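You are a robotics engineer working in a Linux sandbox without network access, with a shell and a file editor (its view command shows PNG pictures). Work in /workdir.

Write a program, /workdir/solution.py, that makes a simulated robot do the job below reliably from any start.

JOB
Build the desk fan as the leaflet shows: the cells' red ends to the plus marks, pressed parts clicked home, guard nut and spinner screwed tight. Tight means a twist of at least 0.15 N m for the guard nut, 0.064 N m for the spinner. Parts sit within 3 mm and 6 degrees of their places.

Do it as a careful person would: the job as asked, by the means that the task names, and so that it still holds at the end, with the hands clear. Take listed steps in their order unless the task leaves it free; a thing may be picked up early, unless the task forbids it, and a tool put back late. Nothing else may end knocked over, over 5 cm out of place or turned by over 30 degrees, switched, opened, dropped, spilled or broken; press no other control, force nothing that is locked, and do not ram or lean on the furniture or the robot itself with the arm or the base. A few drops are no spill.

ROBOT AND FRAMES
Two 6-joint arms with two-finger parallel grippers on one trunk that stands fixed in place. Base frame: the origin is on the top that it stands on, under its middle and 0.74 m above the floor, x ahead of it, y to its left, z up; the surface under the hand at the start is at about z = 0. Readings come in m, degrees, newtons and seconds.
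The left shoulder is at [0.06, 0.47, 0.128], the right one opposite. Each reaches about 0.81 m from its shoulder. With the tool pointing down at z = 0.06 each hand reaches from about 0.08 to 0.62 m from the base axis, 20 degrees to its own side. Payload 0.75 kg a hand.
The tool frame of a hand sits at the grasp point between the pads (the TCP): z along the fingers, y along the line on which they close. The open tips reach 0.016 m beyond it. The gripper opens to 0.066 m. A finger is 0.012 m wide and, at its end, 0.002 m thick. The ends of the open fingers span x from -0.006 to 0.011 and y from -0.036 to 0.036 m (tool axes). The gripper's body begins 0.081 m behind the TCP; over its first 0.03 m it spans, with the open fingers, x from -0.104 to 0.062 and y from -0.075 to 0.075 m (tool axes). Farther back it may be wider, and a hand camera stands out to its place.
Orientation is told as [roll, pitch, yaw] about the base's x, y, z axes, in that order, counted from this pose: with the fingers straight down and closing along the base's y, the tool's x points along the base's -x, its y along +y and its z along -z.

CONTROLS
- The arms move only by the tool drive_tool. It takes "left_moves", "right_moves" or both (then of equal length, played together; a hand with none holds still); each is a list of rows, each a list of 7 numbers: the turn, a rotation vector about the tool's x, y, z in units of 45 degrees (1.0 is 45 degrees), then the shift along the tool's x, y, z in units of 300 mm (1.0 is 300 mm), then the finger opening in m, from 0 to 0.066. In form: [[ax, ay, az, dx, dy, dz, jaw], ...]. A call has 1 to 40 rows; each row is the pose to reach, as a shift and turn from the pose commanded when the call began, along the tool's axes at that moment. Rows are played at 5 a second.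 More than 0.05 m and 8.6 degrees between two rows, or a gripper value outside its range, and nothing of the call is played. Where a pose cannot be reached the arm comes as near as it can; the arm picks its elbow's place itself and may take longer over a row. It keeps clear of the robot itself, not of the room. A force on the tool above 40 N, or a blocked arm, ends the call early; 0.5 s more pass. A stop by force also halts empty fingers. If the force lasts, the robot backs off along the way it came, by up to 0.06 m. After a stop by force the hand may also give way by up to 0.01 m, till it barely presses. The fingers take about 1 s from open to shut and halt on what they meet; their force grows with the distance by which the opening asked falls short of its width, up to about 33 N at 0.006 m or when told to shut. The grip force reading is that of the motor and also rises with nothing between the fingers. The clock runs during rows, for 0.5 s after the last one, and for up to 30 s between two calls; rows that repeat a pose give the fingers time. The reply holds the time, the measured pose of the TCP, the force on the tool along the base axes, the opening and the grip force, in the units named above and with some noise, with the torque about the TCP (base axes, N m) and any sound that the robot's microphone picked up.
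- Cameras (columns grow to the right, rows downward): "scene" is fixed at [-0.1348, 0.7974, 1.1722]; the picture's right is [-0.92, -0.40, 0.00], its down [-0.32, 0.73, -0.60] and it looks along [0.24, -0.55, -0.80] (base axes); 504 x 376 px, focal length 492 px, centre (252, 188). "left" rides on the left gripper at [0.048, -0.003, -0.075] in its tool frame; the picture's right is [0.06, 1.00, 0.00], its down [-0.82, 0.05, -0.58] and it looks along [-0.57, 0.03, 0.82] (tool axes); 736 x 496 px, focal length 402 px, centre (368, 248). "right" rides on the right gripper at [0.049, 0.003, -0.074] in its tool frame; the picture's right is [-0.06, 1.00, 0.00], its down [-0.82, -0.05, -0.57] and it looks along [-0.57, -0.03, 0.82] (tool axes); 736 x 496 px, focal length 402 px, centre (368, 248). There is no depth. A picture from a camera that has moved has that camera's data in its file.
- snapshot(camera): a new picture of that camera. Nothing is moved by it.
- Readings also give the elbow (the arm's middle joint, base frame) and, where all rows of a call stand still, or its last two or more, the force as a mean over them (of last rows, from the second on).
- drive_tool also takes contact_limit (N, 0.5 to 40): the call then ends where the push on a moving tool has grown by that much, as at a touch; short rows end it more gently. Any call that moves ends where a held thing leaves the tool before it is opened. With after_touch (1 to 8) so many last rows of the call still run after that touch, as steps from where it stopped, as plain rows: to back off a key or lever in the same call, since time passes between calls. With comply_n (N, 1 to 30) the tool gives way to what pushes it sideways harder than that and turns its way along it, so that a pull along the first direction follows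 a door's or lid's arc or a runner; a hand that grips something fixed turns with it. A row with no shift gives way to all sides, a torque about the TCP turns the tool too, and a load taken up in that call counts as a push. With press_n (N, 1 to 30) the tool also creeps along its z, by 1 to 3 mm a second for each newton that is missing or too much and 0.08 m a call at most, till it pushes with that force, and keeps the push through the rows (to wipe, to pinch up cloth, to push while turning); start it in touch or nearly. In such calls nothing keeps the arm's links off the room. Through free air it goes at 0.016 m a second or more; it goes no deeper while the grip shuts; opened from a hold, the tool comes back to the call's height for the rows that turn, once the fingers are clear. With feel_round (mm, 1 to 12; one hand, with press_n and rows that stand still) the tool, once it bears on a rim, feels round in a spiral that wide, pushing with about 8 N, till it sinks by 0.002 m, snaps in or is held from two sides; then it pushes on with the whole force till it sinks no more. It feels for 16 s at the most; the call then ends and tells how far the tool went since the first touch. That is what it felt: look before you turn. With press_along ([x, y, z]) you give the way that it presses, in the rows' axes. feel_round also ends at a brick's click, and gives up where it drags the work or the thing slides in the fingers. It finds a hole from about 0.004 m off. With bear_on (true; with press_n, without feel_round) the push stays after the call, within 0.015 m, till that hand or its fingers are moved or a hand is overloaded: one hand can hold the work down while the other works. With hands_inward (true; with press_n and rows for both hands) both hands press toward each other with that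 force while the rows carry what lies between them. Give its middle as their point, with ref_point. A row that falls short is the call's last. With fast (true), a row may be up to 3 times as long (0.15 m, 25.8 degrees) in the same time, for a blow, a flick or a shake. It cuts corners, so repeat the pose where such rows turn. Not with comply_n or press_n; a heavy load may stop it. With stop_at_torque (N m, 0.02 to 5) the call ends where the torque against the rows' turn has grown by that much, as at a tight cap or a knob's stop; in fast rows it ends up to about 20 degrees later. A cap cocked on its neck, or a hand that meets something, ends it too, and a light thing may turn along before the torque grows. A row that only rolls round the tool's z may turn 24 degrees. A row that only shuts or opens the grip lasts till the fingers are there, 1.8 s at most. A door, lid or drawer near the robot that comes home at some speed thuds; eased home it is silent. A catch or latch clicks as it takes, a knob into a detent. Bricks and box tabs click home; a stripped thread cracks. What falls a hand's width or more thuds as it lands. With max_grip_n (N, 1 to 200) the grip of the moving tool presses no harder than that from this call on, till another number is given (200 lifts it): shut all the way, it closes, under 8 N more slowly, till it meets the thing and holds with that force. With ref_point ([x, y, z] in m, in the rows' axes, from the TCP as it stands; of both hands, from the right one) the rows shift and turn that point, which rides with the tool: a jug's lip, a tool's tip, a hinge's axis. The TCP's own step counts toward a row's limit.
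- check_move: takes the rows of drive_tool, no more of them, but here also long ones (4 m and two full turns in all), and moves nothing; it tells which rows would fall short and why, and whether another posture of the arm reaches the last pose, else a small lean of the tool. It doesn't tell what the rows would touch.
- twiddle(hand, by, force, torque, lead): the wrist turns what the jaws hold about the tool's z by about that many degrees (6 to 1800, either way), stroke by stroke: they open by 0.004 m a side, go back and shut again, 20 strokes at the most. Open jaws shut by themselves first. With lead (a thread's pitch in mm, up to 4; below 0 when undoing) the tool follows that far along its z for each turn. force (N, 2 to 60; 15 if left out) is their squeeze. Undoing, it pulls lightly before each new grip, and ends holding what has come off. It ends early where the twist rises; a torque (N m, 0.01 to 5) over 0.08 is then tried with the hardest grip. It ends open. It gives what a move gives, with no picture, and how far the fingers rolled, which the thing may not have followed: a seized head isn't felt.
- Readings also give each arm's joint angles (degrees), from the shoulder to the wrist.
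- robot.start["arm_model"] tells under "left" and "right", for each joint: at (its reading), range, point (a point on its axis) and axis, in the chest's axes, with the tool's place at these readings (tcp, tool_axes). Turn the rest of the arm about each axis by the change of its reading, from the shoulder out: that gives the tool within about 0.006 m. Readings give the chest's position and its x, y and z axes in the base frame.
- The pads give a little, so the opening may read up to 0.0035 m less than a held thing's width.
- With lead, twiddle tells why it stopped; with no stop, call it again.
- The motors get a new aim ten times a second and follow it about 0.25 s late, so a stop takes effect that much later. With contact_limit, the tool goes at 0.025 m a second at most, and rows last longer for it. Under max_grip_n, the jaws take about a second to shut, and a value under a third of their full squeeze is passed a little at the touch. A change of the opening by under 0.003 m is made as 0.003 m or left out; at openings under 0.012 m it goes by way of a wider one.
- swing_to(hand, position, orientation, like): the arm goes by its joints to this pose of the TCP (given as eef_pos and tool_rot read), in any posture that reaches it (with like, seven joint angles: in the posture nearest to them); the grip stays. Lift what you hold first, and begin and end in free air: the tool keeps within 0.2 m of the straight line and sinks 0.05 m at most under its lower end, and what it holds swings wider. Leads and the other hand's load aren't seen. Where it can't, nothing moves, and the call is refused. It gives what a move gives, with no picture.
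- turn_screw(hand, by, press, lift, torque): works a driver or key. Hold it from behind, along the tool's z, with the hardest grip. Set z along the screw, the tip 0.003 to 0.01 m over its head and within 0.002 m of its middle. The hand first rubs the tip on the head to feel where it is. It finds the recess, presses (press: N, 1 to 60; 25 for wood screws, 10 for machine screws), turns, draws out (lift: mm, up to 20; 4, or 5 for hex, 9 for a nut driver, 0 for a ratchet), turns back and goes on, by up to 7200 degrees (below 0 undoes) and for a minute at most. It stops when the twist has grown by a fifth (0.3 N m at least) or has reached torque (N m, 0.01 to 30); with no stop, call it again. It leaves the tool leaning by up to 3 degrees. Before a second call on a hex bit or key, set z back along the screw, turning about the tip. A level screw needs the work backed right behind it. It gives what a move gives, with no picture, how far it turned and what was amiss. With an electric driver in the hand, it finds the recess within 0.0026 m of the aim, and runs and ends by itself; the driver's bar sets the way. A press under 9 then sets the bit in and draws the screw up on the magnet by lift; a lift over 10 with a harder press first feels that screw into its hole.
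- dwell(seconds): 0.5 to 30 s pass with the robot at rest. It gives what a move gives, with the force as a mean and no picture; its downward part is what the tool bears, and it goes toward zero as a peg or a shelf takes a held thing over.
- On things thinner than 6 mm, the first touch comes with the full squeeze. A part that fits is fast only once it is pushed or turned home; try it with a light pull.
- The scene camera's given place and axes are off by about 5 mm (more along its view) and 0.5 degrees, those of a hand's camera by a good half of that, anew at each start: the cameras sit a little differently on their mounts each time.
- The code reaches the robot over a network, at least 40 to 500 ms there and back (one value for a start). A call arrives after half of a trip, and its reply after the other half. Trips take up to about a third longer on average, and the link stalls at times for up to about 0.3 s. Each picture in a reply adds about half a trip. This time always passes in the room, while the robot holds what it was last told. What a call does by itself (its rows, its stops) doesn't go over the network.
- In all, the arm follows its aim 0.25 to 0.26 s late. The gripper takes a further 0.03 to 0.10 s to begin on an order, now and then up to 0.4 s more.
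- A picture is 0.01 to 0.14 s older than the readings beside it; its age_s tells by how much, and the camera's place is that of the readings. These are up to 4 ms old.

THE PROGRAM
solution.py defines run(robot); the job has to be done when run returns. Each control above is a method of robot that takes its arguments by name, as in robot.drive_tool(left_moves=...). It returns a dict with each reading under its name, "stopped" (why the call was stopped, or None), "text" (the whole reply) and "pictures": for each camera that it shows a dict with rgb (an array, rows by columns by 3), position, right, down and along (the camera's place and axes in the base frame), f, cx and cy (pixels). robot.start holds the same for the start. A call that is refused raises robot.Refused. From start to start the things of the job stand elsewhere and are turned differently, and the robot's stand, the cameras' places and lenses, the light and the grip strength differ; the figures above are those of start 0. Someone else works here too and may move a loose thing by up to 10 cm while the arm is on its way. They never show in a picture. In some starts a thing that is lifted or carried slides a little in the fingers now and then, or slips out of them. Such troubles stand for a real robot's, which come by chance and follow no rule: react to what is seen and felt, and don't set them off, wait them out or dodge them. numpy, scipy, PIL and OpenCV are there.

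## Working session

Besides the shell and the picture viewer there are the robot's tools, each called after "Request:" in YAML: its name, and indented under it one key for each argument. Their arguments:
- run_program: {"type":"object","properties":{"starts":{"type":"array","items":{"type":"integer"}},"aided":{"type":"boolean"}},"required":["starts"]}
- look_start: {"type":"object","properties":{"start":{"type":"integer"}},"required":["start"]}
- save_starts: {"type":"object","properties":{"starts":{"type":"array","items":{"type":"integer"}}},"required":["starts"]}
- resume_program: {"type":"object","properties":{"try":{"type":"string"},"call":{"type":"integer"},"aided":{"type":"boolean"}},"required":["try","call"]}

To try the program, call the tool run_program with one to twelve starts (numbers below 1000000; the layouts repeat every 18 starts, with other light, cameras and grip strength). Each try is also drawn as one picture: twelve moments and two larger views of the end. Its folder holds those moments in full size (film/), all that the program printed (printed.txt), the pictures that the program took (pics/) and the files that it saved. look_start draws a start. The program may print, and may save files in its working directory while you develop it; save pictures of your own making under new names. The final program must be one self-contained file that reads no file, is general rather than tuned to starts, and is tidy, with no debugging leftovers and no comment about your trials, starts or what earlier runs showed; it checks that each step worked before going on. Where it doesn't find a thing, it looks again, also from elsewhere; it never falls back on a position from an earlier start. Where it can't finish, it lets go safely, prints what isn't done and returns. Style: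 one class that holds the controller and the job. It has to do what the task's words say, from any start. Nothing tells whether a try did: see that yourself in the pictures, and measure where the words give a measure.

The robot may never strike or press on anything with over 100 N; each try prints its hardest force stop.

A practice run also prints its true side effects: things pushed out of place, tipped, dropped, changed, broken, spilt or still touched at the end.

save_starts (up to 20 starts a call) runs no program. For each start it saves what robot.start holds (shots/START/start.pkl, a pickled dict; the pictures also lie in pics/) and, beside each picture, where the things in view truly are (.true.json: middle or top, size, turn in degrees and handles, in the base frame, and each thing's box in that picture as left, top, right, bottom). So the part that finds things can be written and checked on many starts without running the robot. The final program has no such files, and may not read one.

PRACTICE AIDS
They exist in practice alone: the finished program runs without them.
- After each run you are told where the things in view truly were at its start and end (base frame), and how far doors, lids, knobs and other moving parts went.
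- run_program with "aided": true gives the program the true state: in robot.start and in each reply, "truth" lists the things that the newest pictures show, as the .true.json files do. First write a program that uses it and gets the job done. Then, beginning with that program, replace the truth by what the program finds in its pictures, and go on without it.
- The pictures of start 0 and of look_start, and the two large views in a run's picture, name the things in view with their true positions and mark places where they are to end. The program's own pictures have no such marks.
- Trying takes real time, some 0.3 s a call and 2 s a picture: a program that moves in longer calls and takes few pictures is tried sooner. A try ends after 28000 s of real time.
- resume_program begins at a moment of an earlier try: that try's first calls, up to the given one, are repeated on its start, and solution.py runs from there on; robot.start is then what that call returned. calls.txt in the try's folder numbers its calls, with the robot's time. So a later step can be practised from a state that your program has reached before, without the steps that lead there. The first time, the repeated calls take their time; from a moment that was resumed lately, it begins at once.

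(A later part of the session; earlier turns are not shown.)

```bash
cd /workdir; cat src/40_vision.py src/45_search.py
```

```text
# ---------------------------------------------------------------- pictures
# A view is a picture with its lens and the pose of its camera (x right, y down, z along).
# A body is a shape with a pose; `free` says whether a fit may move it.

def body(piece, t, free=True, seen=True, grow=-0.15):
    return SimpleNamespace(shape=piece, pose=t, free=free, seen=seen, grow=grow)


def make_view(picture):
    axes = np.column_stack([picture["right"], picture["down"], picture["along"]])
    camera = pose(Rotation.from_matrix(axes).as_matrix(), 1000 * np.asarray(picture["position"]))
    image = cv2.GaussianBlur(np.asarray(picture["rgb"], np.float32), (0, 0), 0.6)
    return SimpleNamespace(image=image, focal=picture["f"], pose=camera, read=camera.copy(), free=True, mask=None,
                           centre=np.array([picture["cx"], picture["cy"]]) - 0.5, responses={}, classes=None)


def colour_scores(rgb):
    """How well each colour class, along a new last axis, suits the pixels: 0 to 1."""
    r, g, b = (np.log(rgb[..., k] + 12.0) for k in range(3))
    top = rgb.max(-1)
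    green = np.minimum(g - r, 1.6 * (g - b) + 0.04)
    spread = np.maximum(np.maximum(r, g), b) - np.minimum(np.minimum(r, g), b)
    plain = ramp(spread, 0.42, 0.25) * ramp(green, 0.22, 0.10)
    return np.stack([np.ones_like(top),
                     plain * ramp(top, 35, 60),
                     np.maximum(plain * ramp(top, 170, 120), ramp(top, 70, 45) * ramp(green, 0.5, 0.25)),
                     ramp(b - g, 0.15, 0.3) * ramp(b - r, 0.25, 0.45),
                     ramp(r - g, 0.4, 0.65) * ramp(g - b, 0.4, 0.25),
                     ramp(b - r, 0.2, 0.4) * ramp(np.abs(b - g - 0.03), 0.22, 0.12),
                     np.maximum(ramp(r - g, 0.12, 0.3), ramp(rgb[..., 0], 235, 250)) * ramp(g - b, 0.2, 0.4),
                     ramp(green, 0.10, 0.22)], -1)


def project(view, points):
    local = carry(inverse(view.pose), points)
    return view.focal * local[..., :2] / np.maximum(local[..., 2:], 1.0) + view.centre


def cast(view, pixels, z=0.0):
    """Where the rays through the pixels meet the level z."""
    pixels = np.asarray(pixels, float)
    rays = np.concatenate([(pixels - view.centre) / view.focal, np.ones_like(pixels[..., :1])], -1)
    rays = rays @ view.pose[:3, :3].T
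    return view.pose[:3, 3] + rays * ((z - view.pose[2, 3]) / np.minimum(rays[..., 2:], -0.05))


def visible_edges(view, item, others, most=500, border=3):
    """The body's edge samples that the view should show, with where they lie in the picture."""
    to_camera = inverse(view.pose) @ item.pose
    eye = inverse(to_camera)[:3, 3]
    rows = np.vstack([item.shape.edges, limb_samples(item.shape.limbs, eye)])
    sight = unit(eye - rows[:, :3])
    facing = np.c_[(rows[:, 6:9] * sight).sum(1), (rows[:, 9:12] * sight).sum(1)]
    contour = (facing[:, 0] > 0) != (facing[:, 1] > 0)
    local = carry(to_camera, rows[:, :3])
    pixels = view.focal * local[:, :2] / np.maximum(local[:, 2:], 1.0) + view.centre
    size = np.array(view.image.shape[1::-1])
    keep = contour | ((facing.min(1) > 0.08) & (rows[:, 12] > 0))
    keep &= (local[:, 2] > 15) & (pixels > border).all(1) & (pixels < size - 1 - border).all(1)
    keep &= np.abs((rows[:, 3:6] * sight).sum(1)) < 0.96
    index = np.flatnonzero(keep)
    if view.mask is not None and border >= 0:
        index = index[view.mask[pixels[index, 1].astype(int), pixels[index, 0].astype(int)] == 0]
    if len(index) > 2 * most:
        index = index[np.linspace(0, len(index) - 1, 2 * most).astype(int)]
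    index = index[~hidden(item.shape, rows[index, :3] + 0.3 * sight[index], eye)]
    for other in others:
        if other is not item and len(index):
            to_other = inverse(other.pose) @ item.pose
            points = carry(to_other, rows[index, :3] + 0.3 * sight[index])
            index = index[~hidden(other.shape, points, carry(to_other, eye), other.grow)]
    if len(index) > most:
        index = index[np.linspace(0, len(index) - 1, most).astype(int)]
    rows, local = rows[index], local[index]
    across = np.cross(local, rows[:, 3:6] @ to_camera[:3, :3].T)
    outward = ((rows[:, 6:9] + rows[:, 9:12]) @ to_camera[:3, :3].T * across).sum(1)
    normals = unit(across[:, :2]) * np.where(outward < 0, -1, 1)[:, None]
    return SimpleNamespace(points=rows[:, :3], pixels=pixels[index], normals=normals, contour=contour[index],
                           colours=rows[:, 13].astype(int), index=index)


def edge_candidates(view, samples, reach, best=4):
    """For each sample the steps in colour near it: their offsets along its normal and their worth."""
    step = 0.5 if reach <= 6 else 1.0
    side = int(round(2 / step))
    offsets = np.arange(-reach - 3, reach + 3.01, step)
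    tangents = samples.normals[:, ::-1] * (1, -1)
    grid = (samples.pixels[:, None] + offsets[:, None] * samples.normals[:, None]).astype(np.float32)
    strip = sum(cv2.remap(view.image, grid + (k * tangents[:, None]).astype(np.float32), None, cv2.INTER_LINEAR,
                          borderMode=cv2.BORDER_REPLICATE) for k in (-2, -1, 0, 1, 2)) / 5
    gap = int(round(1 / step))
    before, after = np.roll(strip, gap, 1), np.roll(strip, -gap, 1)
    slope = np.linalg.norm(after - before, axis=2)
    strength = slope / np.sqrt((before + after).mean(2) / 200 + 0.25)
    left, right = np.roll(slope, 1, 1), np.roll(slope, -1, 1)
    peak = (slope > left) & (slope >= right) & (np.abs(offsets) <= reach)
    fine = offsets + step * 0.5 * (left - right) / np.minimum(left + right - 2 * slope, -1e-6)
    suits = np.take_along_axis(colour_scores(strip), samples.colours[:, None, None], 2)[..., 0]
    inside, outside = np.roll(suits, side, 1), np.roll(suits, -side, 1)
    plain = (samples.colours == ANY)[:, None]
    fitting = np.where(samples.contour[:, None] & ~plain, inside * (1 - 0.5 * outside), 0.6 * inside * outside)
    worth = peak * fitting * ramp(strength, 4, 10) * (0.3 + 0.7 * ramp(strength, 8, 45))
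    order = np.argsort(-worth, axis=1)[:, :best]
    return np.take_along_axis(np.where(peak, fine, 0), order, 1), np.take_along_axis(worth, order, 1)


def measure(view, item, others, reach, most=500):
    samples = visible_edges(view, item, others, most)
    if len(samples.points) < 4:
        return None
    offsets, samples.worth = edge_candidates(view, samples, reach)
    samples.targets = (samples.pixels * samples.normals).sum(1)[:, None] + offsets
    samples.view, samples.body = view, item
    return samples


def misfit(samples, blur):
    """Each sample's distance in pixels to the edge it most likely belongs to, and its weight."""
    pixels = project(samples.view, carry(samples.body.pose, samples.points))
    gaps = samples.targets - (pixels * samples.normals).sum(1)[:, None]
    likely = samples.worth * np.exp(-0.5 * (gaps / blur) ** 2)
    sharp = likely ** 2
    return (sharp * gaps).sum(1) / (sharp.sum(1) + 1e-12), likely.max(1) / (likely.max(1) + 0.25)


def sensitivities(samples):
    """How the samples move in the picture with small twists of their body and of the camera."""
    view = samples.view
    to_camera = inverse(view.pose) @ samples.body.pose
    local = carry(to_camera, samples.points)
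    depth = local[:, 2:]
    pull = view.focal / depth * np.c_[samples.normals, -(samples.normals * local[:, :2]).sum(1) / depth[:, 0]]
    own = pull @ to_camera[:3, :3]
    return (np.c_[own, np.radians(np.cross(samples.points, own))],
            -np.c_[pull, np.radians(np.cross(local, pull))])


def tie(first, second, expected, sigmas, about=None):
    """A belief that `second`, seen from `first` (None: the base), has the expected pose.

    The six sigmas hold in the frame `about`, which is given in the axes of `second`."""
    return SimpleNamespace(first=first, second=second, expected=expected, sigmas=np.asarray(sigmas, float),
                           about=np.eye(4) if about is None else about)


def fit(pairs, ties, others=(), reaches=(12, 6, 3), most=500):
    """Moves the free views and bodies until the edges of each (view, body) pair match the picture.

    Each pair's quality, the share of its samples that lie on an edge, comes back in a list."""
    nodes = [n for pair in pairs for n in pair] + [n for t in ties for n in (t.first, t.second) if n is not None]
    free = list({id(n): n for n in nodes if n.free}.values())
    slot = {id(n): slice(6 * k, 6 * k + 6) for k, n in enumerate(free)}
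    others = list({id(b): b for b in [b for _, b in pairs] + list(others)}.values())
    found = []
    for reach in reaches:
        found = [measure(view, item, others, reach, most) for view, item in pairs]
        for blur in np.maximum(reach * np.array([0.7, 0.55, 0.4, 0.3, 0.24, 0.2]), 0.6):
            matrix, vector = 1e-4 * np.eye(6 * len(free)), np.zeros(6 * len(free))
            terms = []
            for samples in filter(None, found):
                gaps, weights = misfit(samples, blur)
                scale = np.sqrt(weights) / (1.0 + 1.5 * blur)
                terms.append((gaps, scale, zip((samples.body, samples.view), sensitivities(samples))))
            for t in ties:
                between = (t.second.pose if t.first is None else inverse(t.first.pose) @ t.second.pose) @ t.about
                slopes = ((t.second, adjoint(inverse(t.about))), (t.first, -adjoint(inverse(between))))
                terms.append((-twist_of(inverse(t.expected @ t.about) @ between), 1 / t.sigmas, slopes))
            for gaps, scale, slopes in terms:
                rows = np.zeros((len(gaps), len(vector)))
                for node, slope in slopes:
                    if id(node) in slot:
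                        rows[:, slot[id(node)]] += slope * scale[:, None]
                matrix += rows.T @ rows
                vector += rows.T @ (gaps * scale)
            change = np.linalg.solve(matrix, vector)
            for node in free:
                node.pose = node.pose @ from_twist(change[slot[id(node)]])
    for node in free:
        node.doubt = np.linalg.inv(matrix)[slot[id(node)], slot[id(node)]]
    return [quality(samples) for samples in found]


def quality(samples):
    if samples is None:
        return SimpleNamespace(share=0.0, outline=0.0, count=0, samples=None)
    weights = misfit(samples, 1.0)[1] > 0.3
    return SimpleNamespace(share=weights.mean(), count=len(weights), samples=samples,
                           outline=(weights & samples.contour).sum() / max(samples.contour.sum(), 1))


def edge_responses(view, colour, scale):
    """A coarse map, for each of 16 directions, of where that colour ends toward that direction."""
    if (colour, scale) not in view.responses:
        small = cv2.resize(view.image, None, fx=1 / scale, fy=1 / scale, interpolation=cv2.INTER_AREA)
        level = colour_scores(small)[..., colour].astype(np.float32)
        if colour == PALE:
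            level = level * (0.4 + 0.6 * small.mean(2) / 200)
        slopes = [cv2.Sobel(level, cv2.CV_32F, *order) / 4 for order in ((1, 0), (0, 1))]
        size, heading = np.hypot(*slopes), np.arctan2(-slopes[1], -slopes[0])
        size = ramp(size, 0.04, 0.35)
        if view.mask is not None:
            size = size * (cv2.resize(view.mask, small.shape[1::-1], interpolation=cv2.INTER_AREA) == 0)
        maps = [size * np.maximum(np.cos(heading - k * np.pi / 8), 0) ** 6 for k in range(16)]
        view.responses[colour, scale] = np.stack([
            cv2.GaussianBlur(cv2.dilate(m.astype(np.float32), np.ones((3, 3))), (0, 0), 0.8) for m in maps])
    return view.responses[colour, scale]


def best_shift(view, item, others, reach, scale=2, most=120):
    """The shift in pixels that lays the body's contours best on the picture, and how well."""
    samples = visible_edges(view, item, others, 4 * most)
    index = np.flatnonzero(samples.contour & (samples.colours != ANY))
    if len(index) < 12:
        return np.zeros(2), 0.0
    index = index[np.linspace(0, len(index) - 1, min(most, len(index))).astype(int)]
    span = int(np.ceil(reach / scale))
    total = np.zeros((2 * span + 1, 2 * span + 1), np.float32)
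    for k in index:
        heading = int(np.round(np.arctan2(*samples.normals[k, ::-1]) * 8 / np.pi)) % 16
        level = edge_responses(view, samples.colours[k], scale)[heading]
        x, y = ((samples.pixels[k] + 0.5) / scale).astype(int)
        x0, y0 = max(x - span, 0), max(y - span, 0)
        patch = level[y0:y + span + 1, x0:x + span + 1]
        total[y0 - y + span:, x0 - x + span:][:patch.shape[0], :patch.shape[1]] += patch
    row, column = np.unravel_index(total.argmax(), total.shape)
    return (np.array([column, row]) - span) * float(scale), float(total.max()) / len(index)


# ---------------------------------------------------------------- searching

WORK_AREA = np.array([(20, -522), (690, 522)])
ON_MAT = (40, 40, 0.3, 0.1, 0.1, 30)


def classes_of(view):
    """Each pixel's colour class. What is neither mat nor coloured counts as pale."""
    if view.classes is None:
        scores = colour_scores(view.image)
        scores[..., [ANY, DARK]], scores[..., PALE] = 0, 0.45
        view.classes = scores.argmax(2).astype(np.uint8)
        mat = (view.classes == MAT) & (view.mask == 0)
        view.level = np.median(view.image[..., 1][mat]) if mat.any() else 100.0
    return view.classes


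def pixels_in_view(view, points):
    """The rows and columns of the points, and which of them the view shows."""
    columns, rows = np.round(project(view, points)).astype(int).T
    height, width = view.mask.shape
    shown = (rows >= 0) & (rows < height) & (columns >= 0) & (columns < width)
    shown &= (points - view.pose[:3, 3]) @ view.pose[:3, 2] > 15
    at = np.where(shown, rows, 0), np.where(shown, columns, 0)
    return at, shown & (view.mask[at] == 0)


def cover(view, things, margin=3):
    """The pixels that the things may hide."""
    mask = np.zeros(view.mask.shape, np.uint8)
    for thing in things:
        for bound in thing.kind.blocks:
            rim = rim_points([bound])
            points = carry(thing.pose, np.vstack([rim, rim + UP * bound[5]]))
            points = points[(points - view.pose[:3, 3]) @ view.pose[:3, 2] > 15]
            if len(points) > 2:
                corners = np.round(np.clip(project(view, points), -5000, 5000)).astype(np.int32)
                cv2.fillConvexPoly(mask, cv2.convexHull(corners), 1)
    return cv2.dilate(mask, np.ones((2 * margin + 1, 2 * margin + 1)))


def seeds(view, colour, known):
    """The middles of the patches of a colour that nothing known explains: (pixel, radius), the widest first."""
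    classes = classes_of(view)
    patches = classes == colour
    if colour == PALE:
        _, holes, stats, _ = cv2.connectedComponentsWithStats(np.uint8(~patches & (view.mask == 0)), connectivity=4)
        patches = patches | (stats[holes, cv2.CC_STAT_AREA] < 900 * (view.focal / view.pose[2, 3]) ** 2)
    patches = np.uint8(patches & (view.mask == 0) & (cover(view, known) == 0))
    depth = cv2.distanceTransform(np.pad(patches, 1), cv2.DIST_L2, 5)[1:-1, 1:-1]
    rows, columns = np.nonzero((depth > 3) & (depth == cv2.dilate(depth, np.ones((7, 7)))))
    found = []
    for k in np.argsort(-depth[rows, columns]):
        pixel = np.array([columns[k], rows[k]])
        if all(norm(pixel - other) > 1.2 * radius + 3 for other, radius in found):
            found.append((pixel, depth[rows[k], columns[k]]))
    return found


def mat_round(view, point, radius):
    """The share of a circle round the point on which the mat shows."""
    at, shown = pixels_in_view(view, point + rim_points(np.array([disc(radius, 0)]), radius / 6))
    return ((classes_of(view)[at] == MAT) & shown).sum() / max(shown.sum(), 8)


def shows_probes(view, sort, t):
    """Whether the telling places of a part at this pose have their colours."""
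    for point, colour in sort.probes:
        at, shown = pixels_in_view(view, carry(t, point + rim_points(np.array([disc(2, 0)]), 2)))
        seen, bright = classes_of(view)[at], view.image[at].max(1) / view.level
        right = {DARK: (seen == PALE) & (bright < 1.25), PALE: (seen == PALE) & (bright > 1.0)}.get(colour, seen == colour)
        if shown.all() and right.mean() < 0.25:
            return False
    return True


def free_standing(view, samples):
    """The share of the contour that has the mat, or something as dark, right beside it."""
    beside = (samples.pixels + 4 * samples.normals)[samples.contour]
    columns, rows = np.clip(np.round(beside).astype(int), 0, np.array(view.mask.shape[::-1]) - 1).T
    return np.mean((classes_of(view)[rows, columns] == MAT) | (view.image[rows, columns].max(1) < view.level))


def slide(view, item, others, reach):
    """Shifts a body over the mat, by so many pixels at most, to where it matches the picture best."""
    middle = carry(item.pose, item.shape.middle)
    pixels, worth = best_shift(view, item, others, reach)
    item.pose = shift(*cast(view, project(view, middle) + pixels, middle[2]) - middle) @ item.pose
    return worth


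def settle(view, sort, item, others):
    """Fits a part that stands on the mat. Its pose comes back as the camera's reading has it."""
    level = item.pose[2, 3]
    ties = [tie(None, item, upright(item.pose, level), ON_MAT), tie(None, view, view.read, view.sigmas)]
    found = fit([(view, item)], ties, others, (10, 6, 3) if view.sigmas[3:].max() < 1 else (16, 12, 8, 5, 3))[0]
    found.kind, found.pose = sort, upright(view.read @ inverse(view.pose) @ item.pose, level)
    found.good = (found.count > 25 and found.share > 0.5 and found.outline > 0.7
                  and shows_probes(view, sort, item.pose))
    found.score = found.good * (found.share + found.outline - 1.1)
    found.sighting = sighting(found.samples) if found.good and found.share > 0.6 and found.count > 60 else None
    view.pose = view.read.copy()
    return found


def try_kind(view, sort, point, scale, others):
    """The best fit of a kind of part near a point, or None. The view has `scale` pixels to a mm there."""
    starts = []
    for yaw in np.arange(0, sort.period or 1, 15):
        item = body(sort.shape, shift(*point[:2]) @ rot_z(yaw))
        starts.append((slide(view, item, others, scale * (8 + sort.radius - 0.8 * sort.core)), item))
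    starts.sort(key=lambda start: -start[0])
    least = max(0.3 if sort.period else 0.65, 0.7 * starts[0][0])
    fits = [settle(view, sort, item, others) for worth, item in starts[:4 if sort.period == 360 else 2] if worth > least]
    fits = [f for f in fits if f.good and shown_share(view, f) > 0.6 and free_standing(view, f.samples) > 0.4]
    return max(fits, key=lambda found: found.score, default=None)


def shown_share(view, thing):
    return pixels_in_view(view, carry(thing.pose, thing.kind.shape.edges[::5, :3]))[1].mean()


def mat_beside(view, t):
    """How much mat shows along the two sides of a cell: none if it lies in its cradle."""
    at, shown = pixels_in_view(view, carry(t, [(x, y, 4) for x in (-15, -5, 5, 15) for y in (-14, 14)]))
    return ((classes_of(view)[at] == MAT) & shown).sum() / max(shown.sum(), 1)


def hunt(view, names, known):
    """The parts of the named kinds that the view shows, beside those that are known."""
    finds = []
    for colour in {PALE if KIT[name].colour == DARK else KIT[name].colour for name in names}:
        for pixel, radius in seeds(view, colour, known):
            others = [body(thing.kind.shape, thing.pose, free=False, grow=1.5) for thing in known + finds]
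            if finds and cover(view, finds)[pixel[1], pixel[0]]:
                continue
            fits = []
            for name in names:
                sort = KIT[name]
                point = cast(view, pixel, min(sort.blocks[0, 5] / 2, 20))
                scale = view.focal / carry(inverse(view.pose), point)[2]
                if ((PALE if sort.colour == DARK else sort.colour) == colour and scale > 0.6
                        and 0.55 * sort.core - 1 < radius / scale < 1.4 * sort.core + 3
                        and (WORK_AREA[0] < point[:2]).all() and (point[:2] < WORK_AREA[1]).all()
                        and mat_round(view, point, 1.1 * sort.radius + 6) > 0.4):
                    fits.append(try_kind(view, sort, point, scale, others))
            if any(fits):
                finds.append(max(filter(None, fits), key=lambda found: found.score))
    return finds


# ---------------------------------------------------------------- the mat
# A grid notes where bare mat has been seen, and where something that is not a part has covered it.

CELL = 3.0
GRID = np.stack(np.meshgrid(np.arange(0, 720, CELL), np.arange(-561, 561, CELL), 0.0, indexing="ij"), -1)[:, :, 0]


def read_mat(view, known):
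    """The cells that the view shows bare, and those that it shows covered by something unknown."""
    at, shown = pixels_in_view(view, GRID.reshape(-1, 3))
    shown &= np.linalg.norm(GRID.reshape(-1, 3) - view.pose[:3, 3], axis=1) < 650
    shown &= cover(view, known, 5)[at] == 0
    mat = classes_of(view)[at] == MAT
    return (shown & mat).reshape(GRID.shape[:2]), (shown & ~mat).reshape(GRID.shape[:2])


def wedge(front, right, left):
    """The planes round the leaflet's stand, whose face leans back from its front edge."""
    return np.array([[-0.81, 0, 0.59, 0.81 * front], [0, 1, 0, -left], [0, -1, 0, right], [0, 0, 1, -270]])


def find_leaflet(covered):
    """The front, right and left bounds of the one large thing at the far side, or None."""
    middle = (GRID[..., 0] > 330) & (GRID[..., 0] < 680) & (np.abs(GRID[..., 1]) < 420)
    whole = cv2.morphologyEx(np.uint8(covered & middle), cv2.MORPH_CLOSE, np.ones((15, 15)))
    cells = GRID[cv2.morphologyEx(whole, cv2.MORPH_OPEN, np.ones((21, 21))) > 0]
    if len(cells) < 1500:
        return None
    cells = cells[cells[:, 0] < cells[:, 0].min() + 60]
    return cells[:, 0].min(), cells[:, 1].min(), cells[:, 1].max()


def find_fixtures(covered):
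    """The low things on the mat that are no parts."""
    count, labels, stats, _ = cv2.connectedComponentsWithStats(cv2.morphologyEx(np.uint8(covered), cv2.MORPH_OPEN, np.ones((5, 5))))
    fixtures = []
    for label in range(1, count):
        middle, size, angle = cv2.minAreaRect(GRID[labels == label][:, :2].astype(np.float32))
        if max(size) < 130:
            bounds = np.array([block(*(np.array(size) + CELL) / 2, 12)])
            sort = SimpleNamespace(blocks=bounds, rim=rim_points(bounds))
            fixtures.append(SimpleNamespace(kind=sort, pose=shift(*middle) @ rot_z(angle)))
    return fixtures
```

```bash
cd /workdir; cat src/50_arm.py; cat dev/devkit.py dev/build.sh
```

```text
# ---------------------------------------------------------------- arms
# Joints: waist, shoulder, elbow, forearm roll, wrist pitch, wrist roll.

SHOULDERS = {"left": np.array([60.0, 470.0, 128.0]), "right": np.array([60.0, -470.0, 128.0])}
UPPER_ARM, FOREARM, WRIST, KINK = 305.85, 300.0, 199.8, 11.22
JOINT_RANGE = np.array([[-170, -98, 26, -70, 18, -165], [170, 66, 170, 70, 122, 165]])
STIFFNESS = np.array([43, 265, 227, 10.4, 37, 10.4])  # N m per radian
PLAY = np.array([0.14, 1.05, 0.39, 0.13, 0.25, 0.2])
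SAG = np.array([0, -1.0, -0.3, 0, 0, 0])
STILL = np.array([0.015, 0.02, 0.03, 0.04, 0.04, 0.15])
WIDEST = 66.0

# Balls (x, y, z, radius) that fill a shut finger and the rest of the hand, in the tool's frame.
FINGER_BALLS = np.array([(-1, 1, 16, 1.2), (7, 1, 16, 1.2), (-2.5, 3, 9, 2.5), (7.5, 3, 9, 2.5), (-4, 5.5, -1, 4.5),
                         (8, 5.5, -1, 4.5), (-7, 9, -14, 6.5), (9, 9, -14, 6.5), (-10, 13, -31, 9.5),
                         (10, 13, -31, 9.5), (-12, 15, -55, 15), (17, 15, -55, 15)])
HAND_BALLS = np.array([(0, -55, -103, 24), (0, -20, -103, 24), (0, 20, -103, 24), (0, 55, -103, 24), (42, 0, -92, 24),
                       (42, 0, -125, 26), (-45, 0, -115, 30), (-80, 0, -118, 30), (0, 0, -145, 45), (0, 0, -200, 45)])


def joint_frames(hand, q):
    """For each joint a frame on its axis, and last the tool's frame."""
    frames = [shift(*SHOULDERS[hand]) @ rot_z(q[0])]
    for link in (rot_y(q[1] + KINK), shift(z=UPPER_ARM) @ rot_y(q[2] - KINK), shift(z=FOREARM) @ rot_z(q[3]),
                 rot_y(q[4]), rot_z(q[5]), shift(z=WRIST)):
        frames.append(frames[-1] @ link)
    return frames


def forward(hand, q):
    return joint_frames(hand, q)[-1]


def joint_twists(hand, q, frame):
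    """How a frame that rides on the tool moves, in its own axes, per degree of each joint."""
    return np.column_stack([adjoint(inverse(frame) @ at)[:, 3 + axis]
                            for at, axis in zip(joint_frames(hand, q), (2, 1, 1, 2, 1, 2))])


def solve(hand, tool):
    """The joints that give the tool this pose; a pose beyond reach gets a straight arm."""
    wrist = carry(tool, (0, 0, -WRIST)) - SHOULDERS[hand]
    bend = np.arccos(np.clip((wrist @ wrist - UPPER_ARM ** 2 - FOREARM ** 2) / (2 * UPPER_ARM * FOREARM), -1, 1))
    lift = (np.arctan2(np.hypot(*wrist[:2]), wrist[2])
            - np.arctan2(FOREARM * np.sin(bend), UPPER_ARM + FOREARM * np.cos(bend)))
    rest = inverse(rot_z(bearing(wrist)) @ rot_y(np.degrees(lift + bend))) @ tool
    return np.r_[bearing(wrist), np.degrees(lift) - KINK, np.degrees(bend) + KINK, bearing(rest[:2, 2]),
                 tilt_of(rest), bearing((-rest[2, 0], rest[2, 1]))]


def slack(hand, tool):
    """By how many degrees the nearest joint stays within its range; below zero the pose is out of reach."""
    q = solve(hand, tool)
    from_base = np.hypot(*(tool[:2, 3] - SHOULDERS[hand][:2]))
    return min((q - JOINT_RANGE[0]).min(), (JOINT_RANGE[1] - q).min(), (from_base - 125) / 3)


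def straight(hand, start, end, count):
    """Joints along the tool's straight way from one pose to another."""
    turn = turn_of(inverse(start) @ end)
    return [solve(hand, pose((start @ spin(k * turn))[:3, :3], start[:3, 3] + k * (end[:3, 3] - start[:3, 3])))
            for k in np.linspace(0, 1, count + 1)]


def paced(hand, path, speed):
    """The path's points for one row after the other: about `speed` mm apart, and easing in and out."""
    path = np.array(path)
    steps = np.abs(np.diff(path, axis=0))
    tools = [forward(hand, q) for q in path]
    moves = np.array([twist_of(inverse(a) @ b) for a, b in zip(tools, tools[1:])])
    cost = np.maximum(np.linalg.norm(moves[:, :3], axis=1) / speed,
                      np.maximum(np.linalg.norm(moves[:, 3:], axis=1), steps.max(1)) / 7.5)
    marks = np.r_[0, np.cumsum(cost + 1e-6)]
    count = int(np.ceil(marks[-1])) + (2 if marks[-1] > 2 else 0)
    rates = np.minimum(np.minimum(np.arange(1, count + 1), np.arange(count, 0, -1)) / 3, 1)
    return [np.array([np.interp(m, marks, joint) for joint in path.T]) for m in np.cumsum(rates) / rates.sum() * marks[-1]]


def hand_balls(gap):
    finger = FINGER_BALLS + (0, gap / 2, 0, 0)
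    return np.vstack([finger, finger * (1, -1, 1, 1), HAND_BALLS])


def finger_corners(gap, side, z):
    """The corners of a finger's cross-section at a place along the tool."""
    middle, share = TIPS[0, 3], (TIPS[2, 3] - z) / 46
    return rectangle(middle - 5 - 16.1 * share, middle + 5 + 9.5 * share,
                     side * (gap / 2 + 4.5 * share), side * (gap / 2 + 1.8 + 19.8 * share), z)


def fingers_shape(gap):
    fingers = [solid(finger_corners(gap, s, TIPS[2, 3]) + finger_corners(gap, s, -29), DARK) for s in (1, -1)]
    both = trimmed(shape(*fingers), lambda x, y, z: z > -19)
    both.edges[:, 12] = 0
    return both


def finger_mask(view, tool, gap):
    """The pixels that the fingers hide."""
    mask = np.zeros(view.image.shape[:2], np.uint8)
    for s in (1, -1):
        root = [c for z in (-43, -70) for c in rectangle(-26, 32, s * (gap / 2 + 5), s * (gap / 2 + 27), z)]
        for corners in (finger_corners(gap, s, TIPS[2, 3]) + finger_corners(gap, s, -43), finger_corners(gap, s, -32) + root):
            pixels = np.clip(project(view, carry(tool, corners)), -5000, 5000)
            cv2.fillConvexPoly(mask, cv2.convexHull(np.round(pixels).astype(np.int32)), 1)
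    return cv2.dilate(mask, np.ones((9, 9)))


# ---------------------------------------------------------------- calibration
# The joints read a little off and the cameras sit a little off. Both are constant, so they follow
# from sightings of things that stand still on the mat, and of the fingers.

OFFSET_SIGMAS = np.r_[1.5, 1.0, 1.0, 3.5, 3.5, 3.5, 4, 4, 4, 0.35, 0.35, 0.35]
SIGHT_SIGMAS = np.array([0.35, 0.35, 0.35, 0.08, 0.08, 0.08])


def sighting(samples, noise=SIGHT_SIGMAS):
    """What the view tells of the body's pose as seen from the camera.

    Its `spot` is to stand for the body's place on the mat; it stays None for the fingers."""
    view, item = samples.view, samples.body
    gaps, weights = misfit(samples, 0.8)
    slopes = sensitivities(samples)[0] * np.sqrt(weights / 2.5)[:, None]
    known, pull = slopes.T @ slopes, slopes.T @ (gaps * np.sqrt(weights / 2.5))
    relative = inverse(view.pose) @ item.pose
    blur = noise + (0, 0, 0.3 * relative[2, 3] / np.ptp(samples.pixels, axis=0).max(), 0, 0, 0)
    spread = adjoint(inverse(relative)) * blur
    soften = np.linalg.inv(np.eye(6) + known @ spread @ spread.T)
    return SimpleNamespace(arm=view.arm, joints=view.joints, relative=relative, known=soften @ known, pull=soften @ pull,
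                           spot=None)


def camera_of(arm, joints):
    return forward(arm.name, joints + arm.offsets[:6]) @ arm.mount @ from_twist(arm.offsets[6:])


def calibrate(arms, sightings):
    """Sets the arms' offsets and the spots' poses so that they explain the sightings."""
    spots = list({id(s.spot): s.spot for s in sightings if s.spot is not None}.values())
    start = {id(node): 12 * k for k, node in enumerate(arms)}
    start.update({id(spot): 12 * len(arms) + 6 * k for k, spot in enumerate(spots)})
    size = 12 * len(arms) + 6 * len(spots)
    for tolerance in (3000, 300, 60, 20, 20):
        matrix, vector = np.zeros((size, size)), np.zeros(size)

        def add(index, slopes, known, pull):
            matrix[np.ix_(index, index)] += slopes.T @ known @ slopes
            vector[index] += slopes.T @ pull

        for arm in arms:
            add(start[id(arm)] + np.arange(12), np.eye(12), np.diag(OFFSET_SIGMAS ** -2), -arm.offsets / OFFSET_SIGMAS ** 2)
        for spot in spots:
            firm = np.array([100, 100, 0.3, 0.1, 0.1, 30]) ** -2.0
            upright = twist_of(inverse(spot.pose) @ shift(*spot.pose[:2, 3]) @ rot_z(yaw_of(spot.pose)))
            add(start[id(spot)] + np.arange(6), np.eye(6), np.diag(firm), firm * upright)
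        for s in sightings:
            joints, camera = s.joints + s.arm.offsets[:6], camera_of(s.arm, s.joints)
            index = start[id(s.arm)] + np.arange(12)
            slopes = -np.c_[joint_twists(s.arm.name, joints, camera @ s.relative), adjoint(inverse(s.relative))]
            if s.spot is None:
                where, slopes[:, :6] = forward(s.arm.name, joints), 0
            else:
                where, index, slopes = s.spot.pose, np.r_[index, start[id(s.spot)] + np.arange(6)], np.c_[slopes, np.eye(6)]
            miss = twist_of(inverse(camera @ s.relative) @ where)
            s.misfit = miss @ s.known @ miss
            trust = 1 / (1 + s.misfit / tolerance)
            add(index, slopes, trust * s.known, trust * (s.pull - s.known @ miss))
        doubt = np.linalg.inv(matrix)
        change = doubt @ vector
        for arm in arms:
            own = slice(start[id(arm)], start[id(arm)] + 12)
            arm.offsets, arm.doubt = arm.offsets + change[own], doubt[own, own]
        for spot in spots:
            spot.pose = spot.pose @ from_twist(change[start[id(spot)]:][:6])


# ---- dev only
import pickle, time, sys, os, traceback
np.set_printoptions(suppress=True, linewidth=200, precision=1)
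cv2.setNumThreads(1)
TRUE = {'weighted foot':'foot','long cell':'cell','battery lid':'lid','speed knob':'knob','yoke':'yoke','motor pod':'pod','back guard':'back guard','guard nut':'nut','three-blade propeller':'propeller','spinner':'spinner','front guard':'front guard','rim clip':'clip','centre cap':'cap'}
OUT = open('dev.txt', 'a')
def tp(t): return shift(t['centre'][0]*1000, t['centre'][1]*1000, 0) @ rot_z(t['yaw'])
class Spy:
    def __init__(s, robot): s._r = robot; s.start = robot.start; s.Refused = robot.Refused; s.n = 0; s.shot = None; s.log = []
    def __getattr__(s, name):
        def f(**kw):
            s.n += 1
            try: r = getattr(s._r, name)(**kw)
            except s.Refused as e: print('   #%d %s REFUSED %s' % (s.n, name, str(e)[:200]), file=OUT, flush=True); raise
            if name == 'snapshot': s.shot = r
            else: s.log.append((s.n, name, kw, {k: v for k, v in r.items() if k not in ('pictures', 'truth', 'text')}))
            extra = {k: v for k, v in r.items() if v and not (k.startswith(('left_', 'right_', 'chest', 'stopped in')) or 'joints allow' in k or k in ('text', 'clock', 'pictures', 'truth', 'stops so far'))}
            if extra and name != 'snapshot' or 'heard' in extra: print('   #%d %s %s' % (s.n, name, str(extra)[:260]), file=OUT, flush=True)
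            return r
        return f
class Dev(FanBuilder):
    def __init__(s, robot, resume=None):
        s.shots = 0; s.tag = ''; s.t0 = time.time(); s.detail = False
        if resume: s.robot = Spy(robot); s.restore('/workdir/runs/%s.pkl' % resume); s.call('dwell', seconds=0.5); s.robot.n = s.calls + 1
        else: super().__init__(Spy(robot))
    def look(s, arm):
        v = super().look(arm); s.shots += 1; v.name = '%03d_%s_%s' % (s.shots, arm.name[0], s.tag); v.truth = s.robot.shot.get('truth')
        p = s.robot.shot['pictures'][arm.name]; v.raw = p['rgb']
        pickle.dump(dict(pic=p, arm={k: x for k, x in vars(arm).items() if k != 'part'}, held=arm.part and arm.part.name, joints=v.joints, gap=v.gap, truth=v.truth, n=s.robot.n,
                         parts=[(q.name, 'fitted' if any(q is f for f in s.fan) else 'loose', q.pose, q.seat, q.rise) for q in s.parts], fan=[q.name for q in s.fan], tools={a.name: s.tool(a) for a in s.arms}), open(v.name + '.pkl', 'wb'))
        return v
    def say(s, *a): print('[%d t%.0f r%.0f p%d]' % (s.robot.n, s.reply['clock'], time.time() - s.t0, s.shots), *[round(float(x), 2) if isinstance(x, float) else x for x in a], file=OUT, flush=True)
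    def checkpoint(s, name):
        s.calls = s.robot.n; kinds = [p.kind for p in s.parts]
        for p in s.parts: p.kind = None
        pickle.dump({k: v for k, v in vars(s).items() if k not in ('robot', 'reply', 't0')}, open('cp_%s.pkl' % name, 'wb'))
        for p, k in zip(s.parts, kinds): p.kind = k
        s.say('=====', name)
    def restore(s, path):
        vars(s).update(pickle.load(open(path, 'rb')))
        for p in s.parts: p.kind = KIT[p.name]
    def persist(s, label, method, *a):
        s.tag = ''.join(map(str, a)).replace(' ', '') or method; s.checkpoint(s.tag); ok = super().persist(label, method, *a); s.truths(); return ok
    def recover(s, put_down): s.say('RECOVER after', s.why, put_down); return super().recover(put_down)
    def true_pose(s, part):
        c = [t for t in (s.robot.shot or {}).get('truth') or [] if TRUE.get(t['name']) == part.name]
        return min(c, key=lambda t: norm((tp(t) - part.pose)[:2, 3])) if c else None
    def truths(s):
        T = (s.robot.shot or {}).get('truth') or []; f = [t for t in T if t['name'] == 'weighted foot']
        if f and s.fan:
            F = inverse(tp(f[0])); s.say('  truth foot', f[0]['centre'][:2], f[0]['yaw'], [(TRUE[t['name']], *carry(F, 1000 * np.array(t['centre'])).round().astype(int).tolist(), round(wrap(t['yaw'] - f[0]['yaw']))) for t in T if TRUE.get(t['name']) in [p.name for p in s.fan[-2:]] and t is not f[0] and norm(carry(F, 1000 * np.array(t['centre']))[:2]) < 100])
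    def survey(s):
        super().survey(); s.say('walls', [w[0, 3] for w in s.walls], 'fixtures', [(*f.pose[:2, 3].round(), *(2 * f.kind.blocks[0, 2:4]).round()) for f in s.fixtures].__repr__().replace('np.float64', ''))
    def choose_site(s):
        t = super().choose_site(); s.say('site', (t @ on_axis(0))[:2, 3], yaw_of(t), [p.name for p in s.parts if p.name != 'foot' and s.hinders(p, t)]); return t
    def recalibrate(s, views=()):
        super().recalibrate(views)
        if not views: s.say('calib', *[a.offsets for a in s.arms], max(x.misfit for x in s.sightings))
    def take_stock(s, views, names):
        n = len(s.parts); super().take_stock(views, names)
        if s.site is not None: s.say('stock', names, [(p.name, p.pose[:3, 3].round()) for p in s.parts[n:]])
    def choose(s, part, goals):
        p = super().choose(part, goals)
        s.say('choose', part.name, part.pose[:3, 3], *(['NONE'] if p is None else [p.arm.name, 'lean %.0f gap %.0f score %.1f' % (180 - tilt_of(p.grasp), p.gap, p.score), 'q', solve(p.arm.name, part.pose @ p.grasp).round()])); return p
    def sight(s, view, thing, reach=0):
        f = super().sight(view, thing, reach)
        if s.site is not None and hasattr(thing, 'name'): s.say('  sight', thing.name, '%.2f %.2f %d' % (f.share, f.outline, f.count), '' if f.good else 'BAD', twist_of(inverse(thing.pose) @ f.pose)[[0, 1, 5]])
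        return f
    def measure_grip(s, view):
        g = view.arm.grip; f = super().measure_grip(view)
        s.say('  held %.2f %d' % (f.share, f.count), twist_of(inverse(TIPS) @ view.arm.grip @ inverse(g) @ TIPS), 'gap', view.gap); return f
    def sight_fan(s, view, doubtful=None):
        global fit
        old = s.fan[0].pose; keep = fit; got = []
        def spy(*a, **k): got.append(keep(*a, **k)); return got[-1]
        fit = spy
        try: r = super().sight_fan(view, doubtful)
        finally: fit = keep
        names = [p.name for p in s.fan] + ['?']
        s.say('  fan', '' if r else 'NOMATCH', ' '.join('%s %.2f/%d' % (n[:5], f.share, f.count) for n, f in zip(names, got[0]) if f.count > 15), twist_of(inverse(old) @ s.fan[0].pose)[[0, 1, 2, 5]],
              *(['miss', doubtful.name, twist_of(inverse(raised(s.place_of(doubtful), doubtful.rise)) @ doubtful.pose), 'rise', float(doubtful.rise)] if doubtful is not None else []))
        return r
    def offs(s, arm):
        if arm.part and arm.part.seat is not None:
            return (s.tool(arm) @ arm.grip - s.place_of(arm.part))[:3, 3]
    def sink(s, arm, goal, **k):
        n = s.robot.n; super().sink(arm, goal, **k)
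        if s.robot.n - n > 9: s.say('  sink', s.robot.n - n, (s.tool(arm) - goal)[:3, 3])
    def glide(s, arm, goal, speed=12, rest=2, free=True):
        r = super().glide(arm, goal, speed, rest, free)
        if not free and s.offs(arm) is not None: s.trail = getattr(s, 'trail', []) + ['%.1f' % s.offs(arm)[2]]
        return r
    def push(s, arm, force, over=None):
        r = super().push(arm, force, over)
        if over is not None:
            s.say('  push', arm.name[0], force, (s.tool(arm) - over)[:3, 3], 'F', np.round(s.reply[arm.name + '_ft_force']), ' '.join(getattr(s, 'trail', []))); s.trail = []
        return r
    def twist(s, arm):
        m = super().twist(arm); key = s.robot.n
        if getattr(s, 'twisted', None) != key: s.twisted = key; s.twists = getattr(s, 'twists', []) + ['%.0f:%.2f' % (s.read_joints(arm)[5], m)]
        return m
    def stroke(s, arm, part, frictions):
        s.twists = []; z = s.tool(arm)[:3, 3]; r = super().stroke(arm, part, frictions); s.say('  stroke', r, ' '.join(s.twists), s.tool(arm)[:3, 3] - z); return r
    def press(s, parts): s.say('press', [p.name for p in parts], s.clicks_due()); super().press(parts); s.say('pressed', s.clicks_due())
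_init = Setback.__init__
def _note(e, *a): _init(e, *a); Dev.why = a[0]; print('   SETBACK', a[0], file=OUT, flush=True)
Setback.__init__ = _note; Dev.why = ''
def run(robot):
    s = Dev(robot, RESUME)
    try: s.build()
    except Exception: traceback.print_exc(file=OUT); OUT.flush(); raise
    finally: s.say('END', s.steps[:1], 'cpu', time.process_time()); pickle.dump(s.robot.log, open('log.pkl', 'wb'))
#!/bin/bash
# usage: build.sh            -> final program
#        build.sh dev [RUN/cp_name]  -> logging build (resuming from a checkpoint if given)
cd /workdir
if [ -n "$1" ]; then (cat src/[1-7]*.py dev/devkit.py; echo "RESUME = '$2'"; [ -n "$3" ] && cat dev/$3) > solution.py; else cat src/[1-8]*.py > solution.py; fi
python -m py_compile solution.py && wc -l solution.py
```

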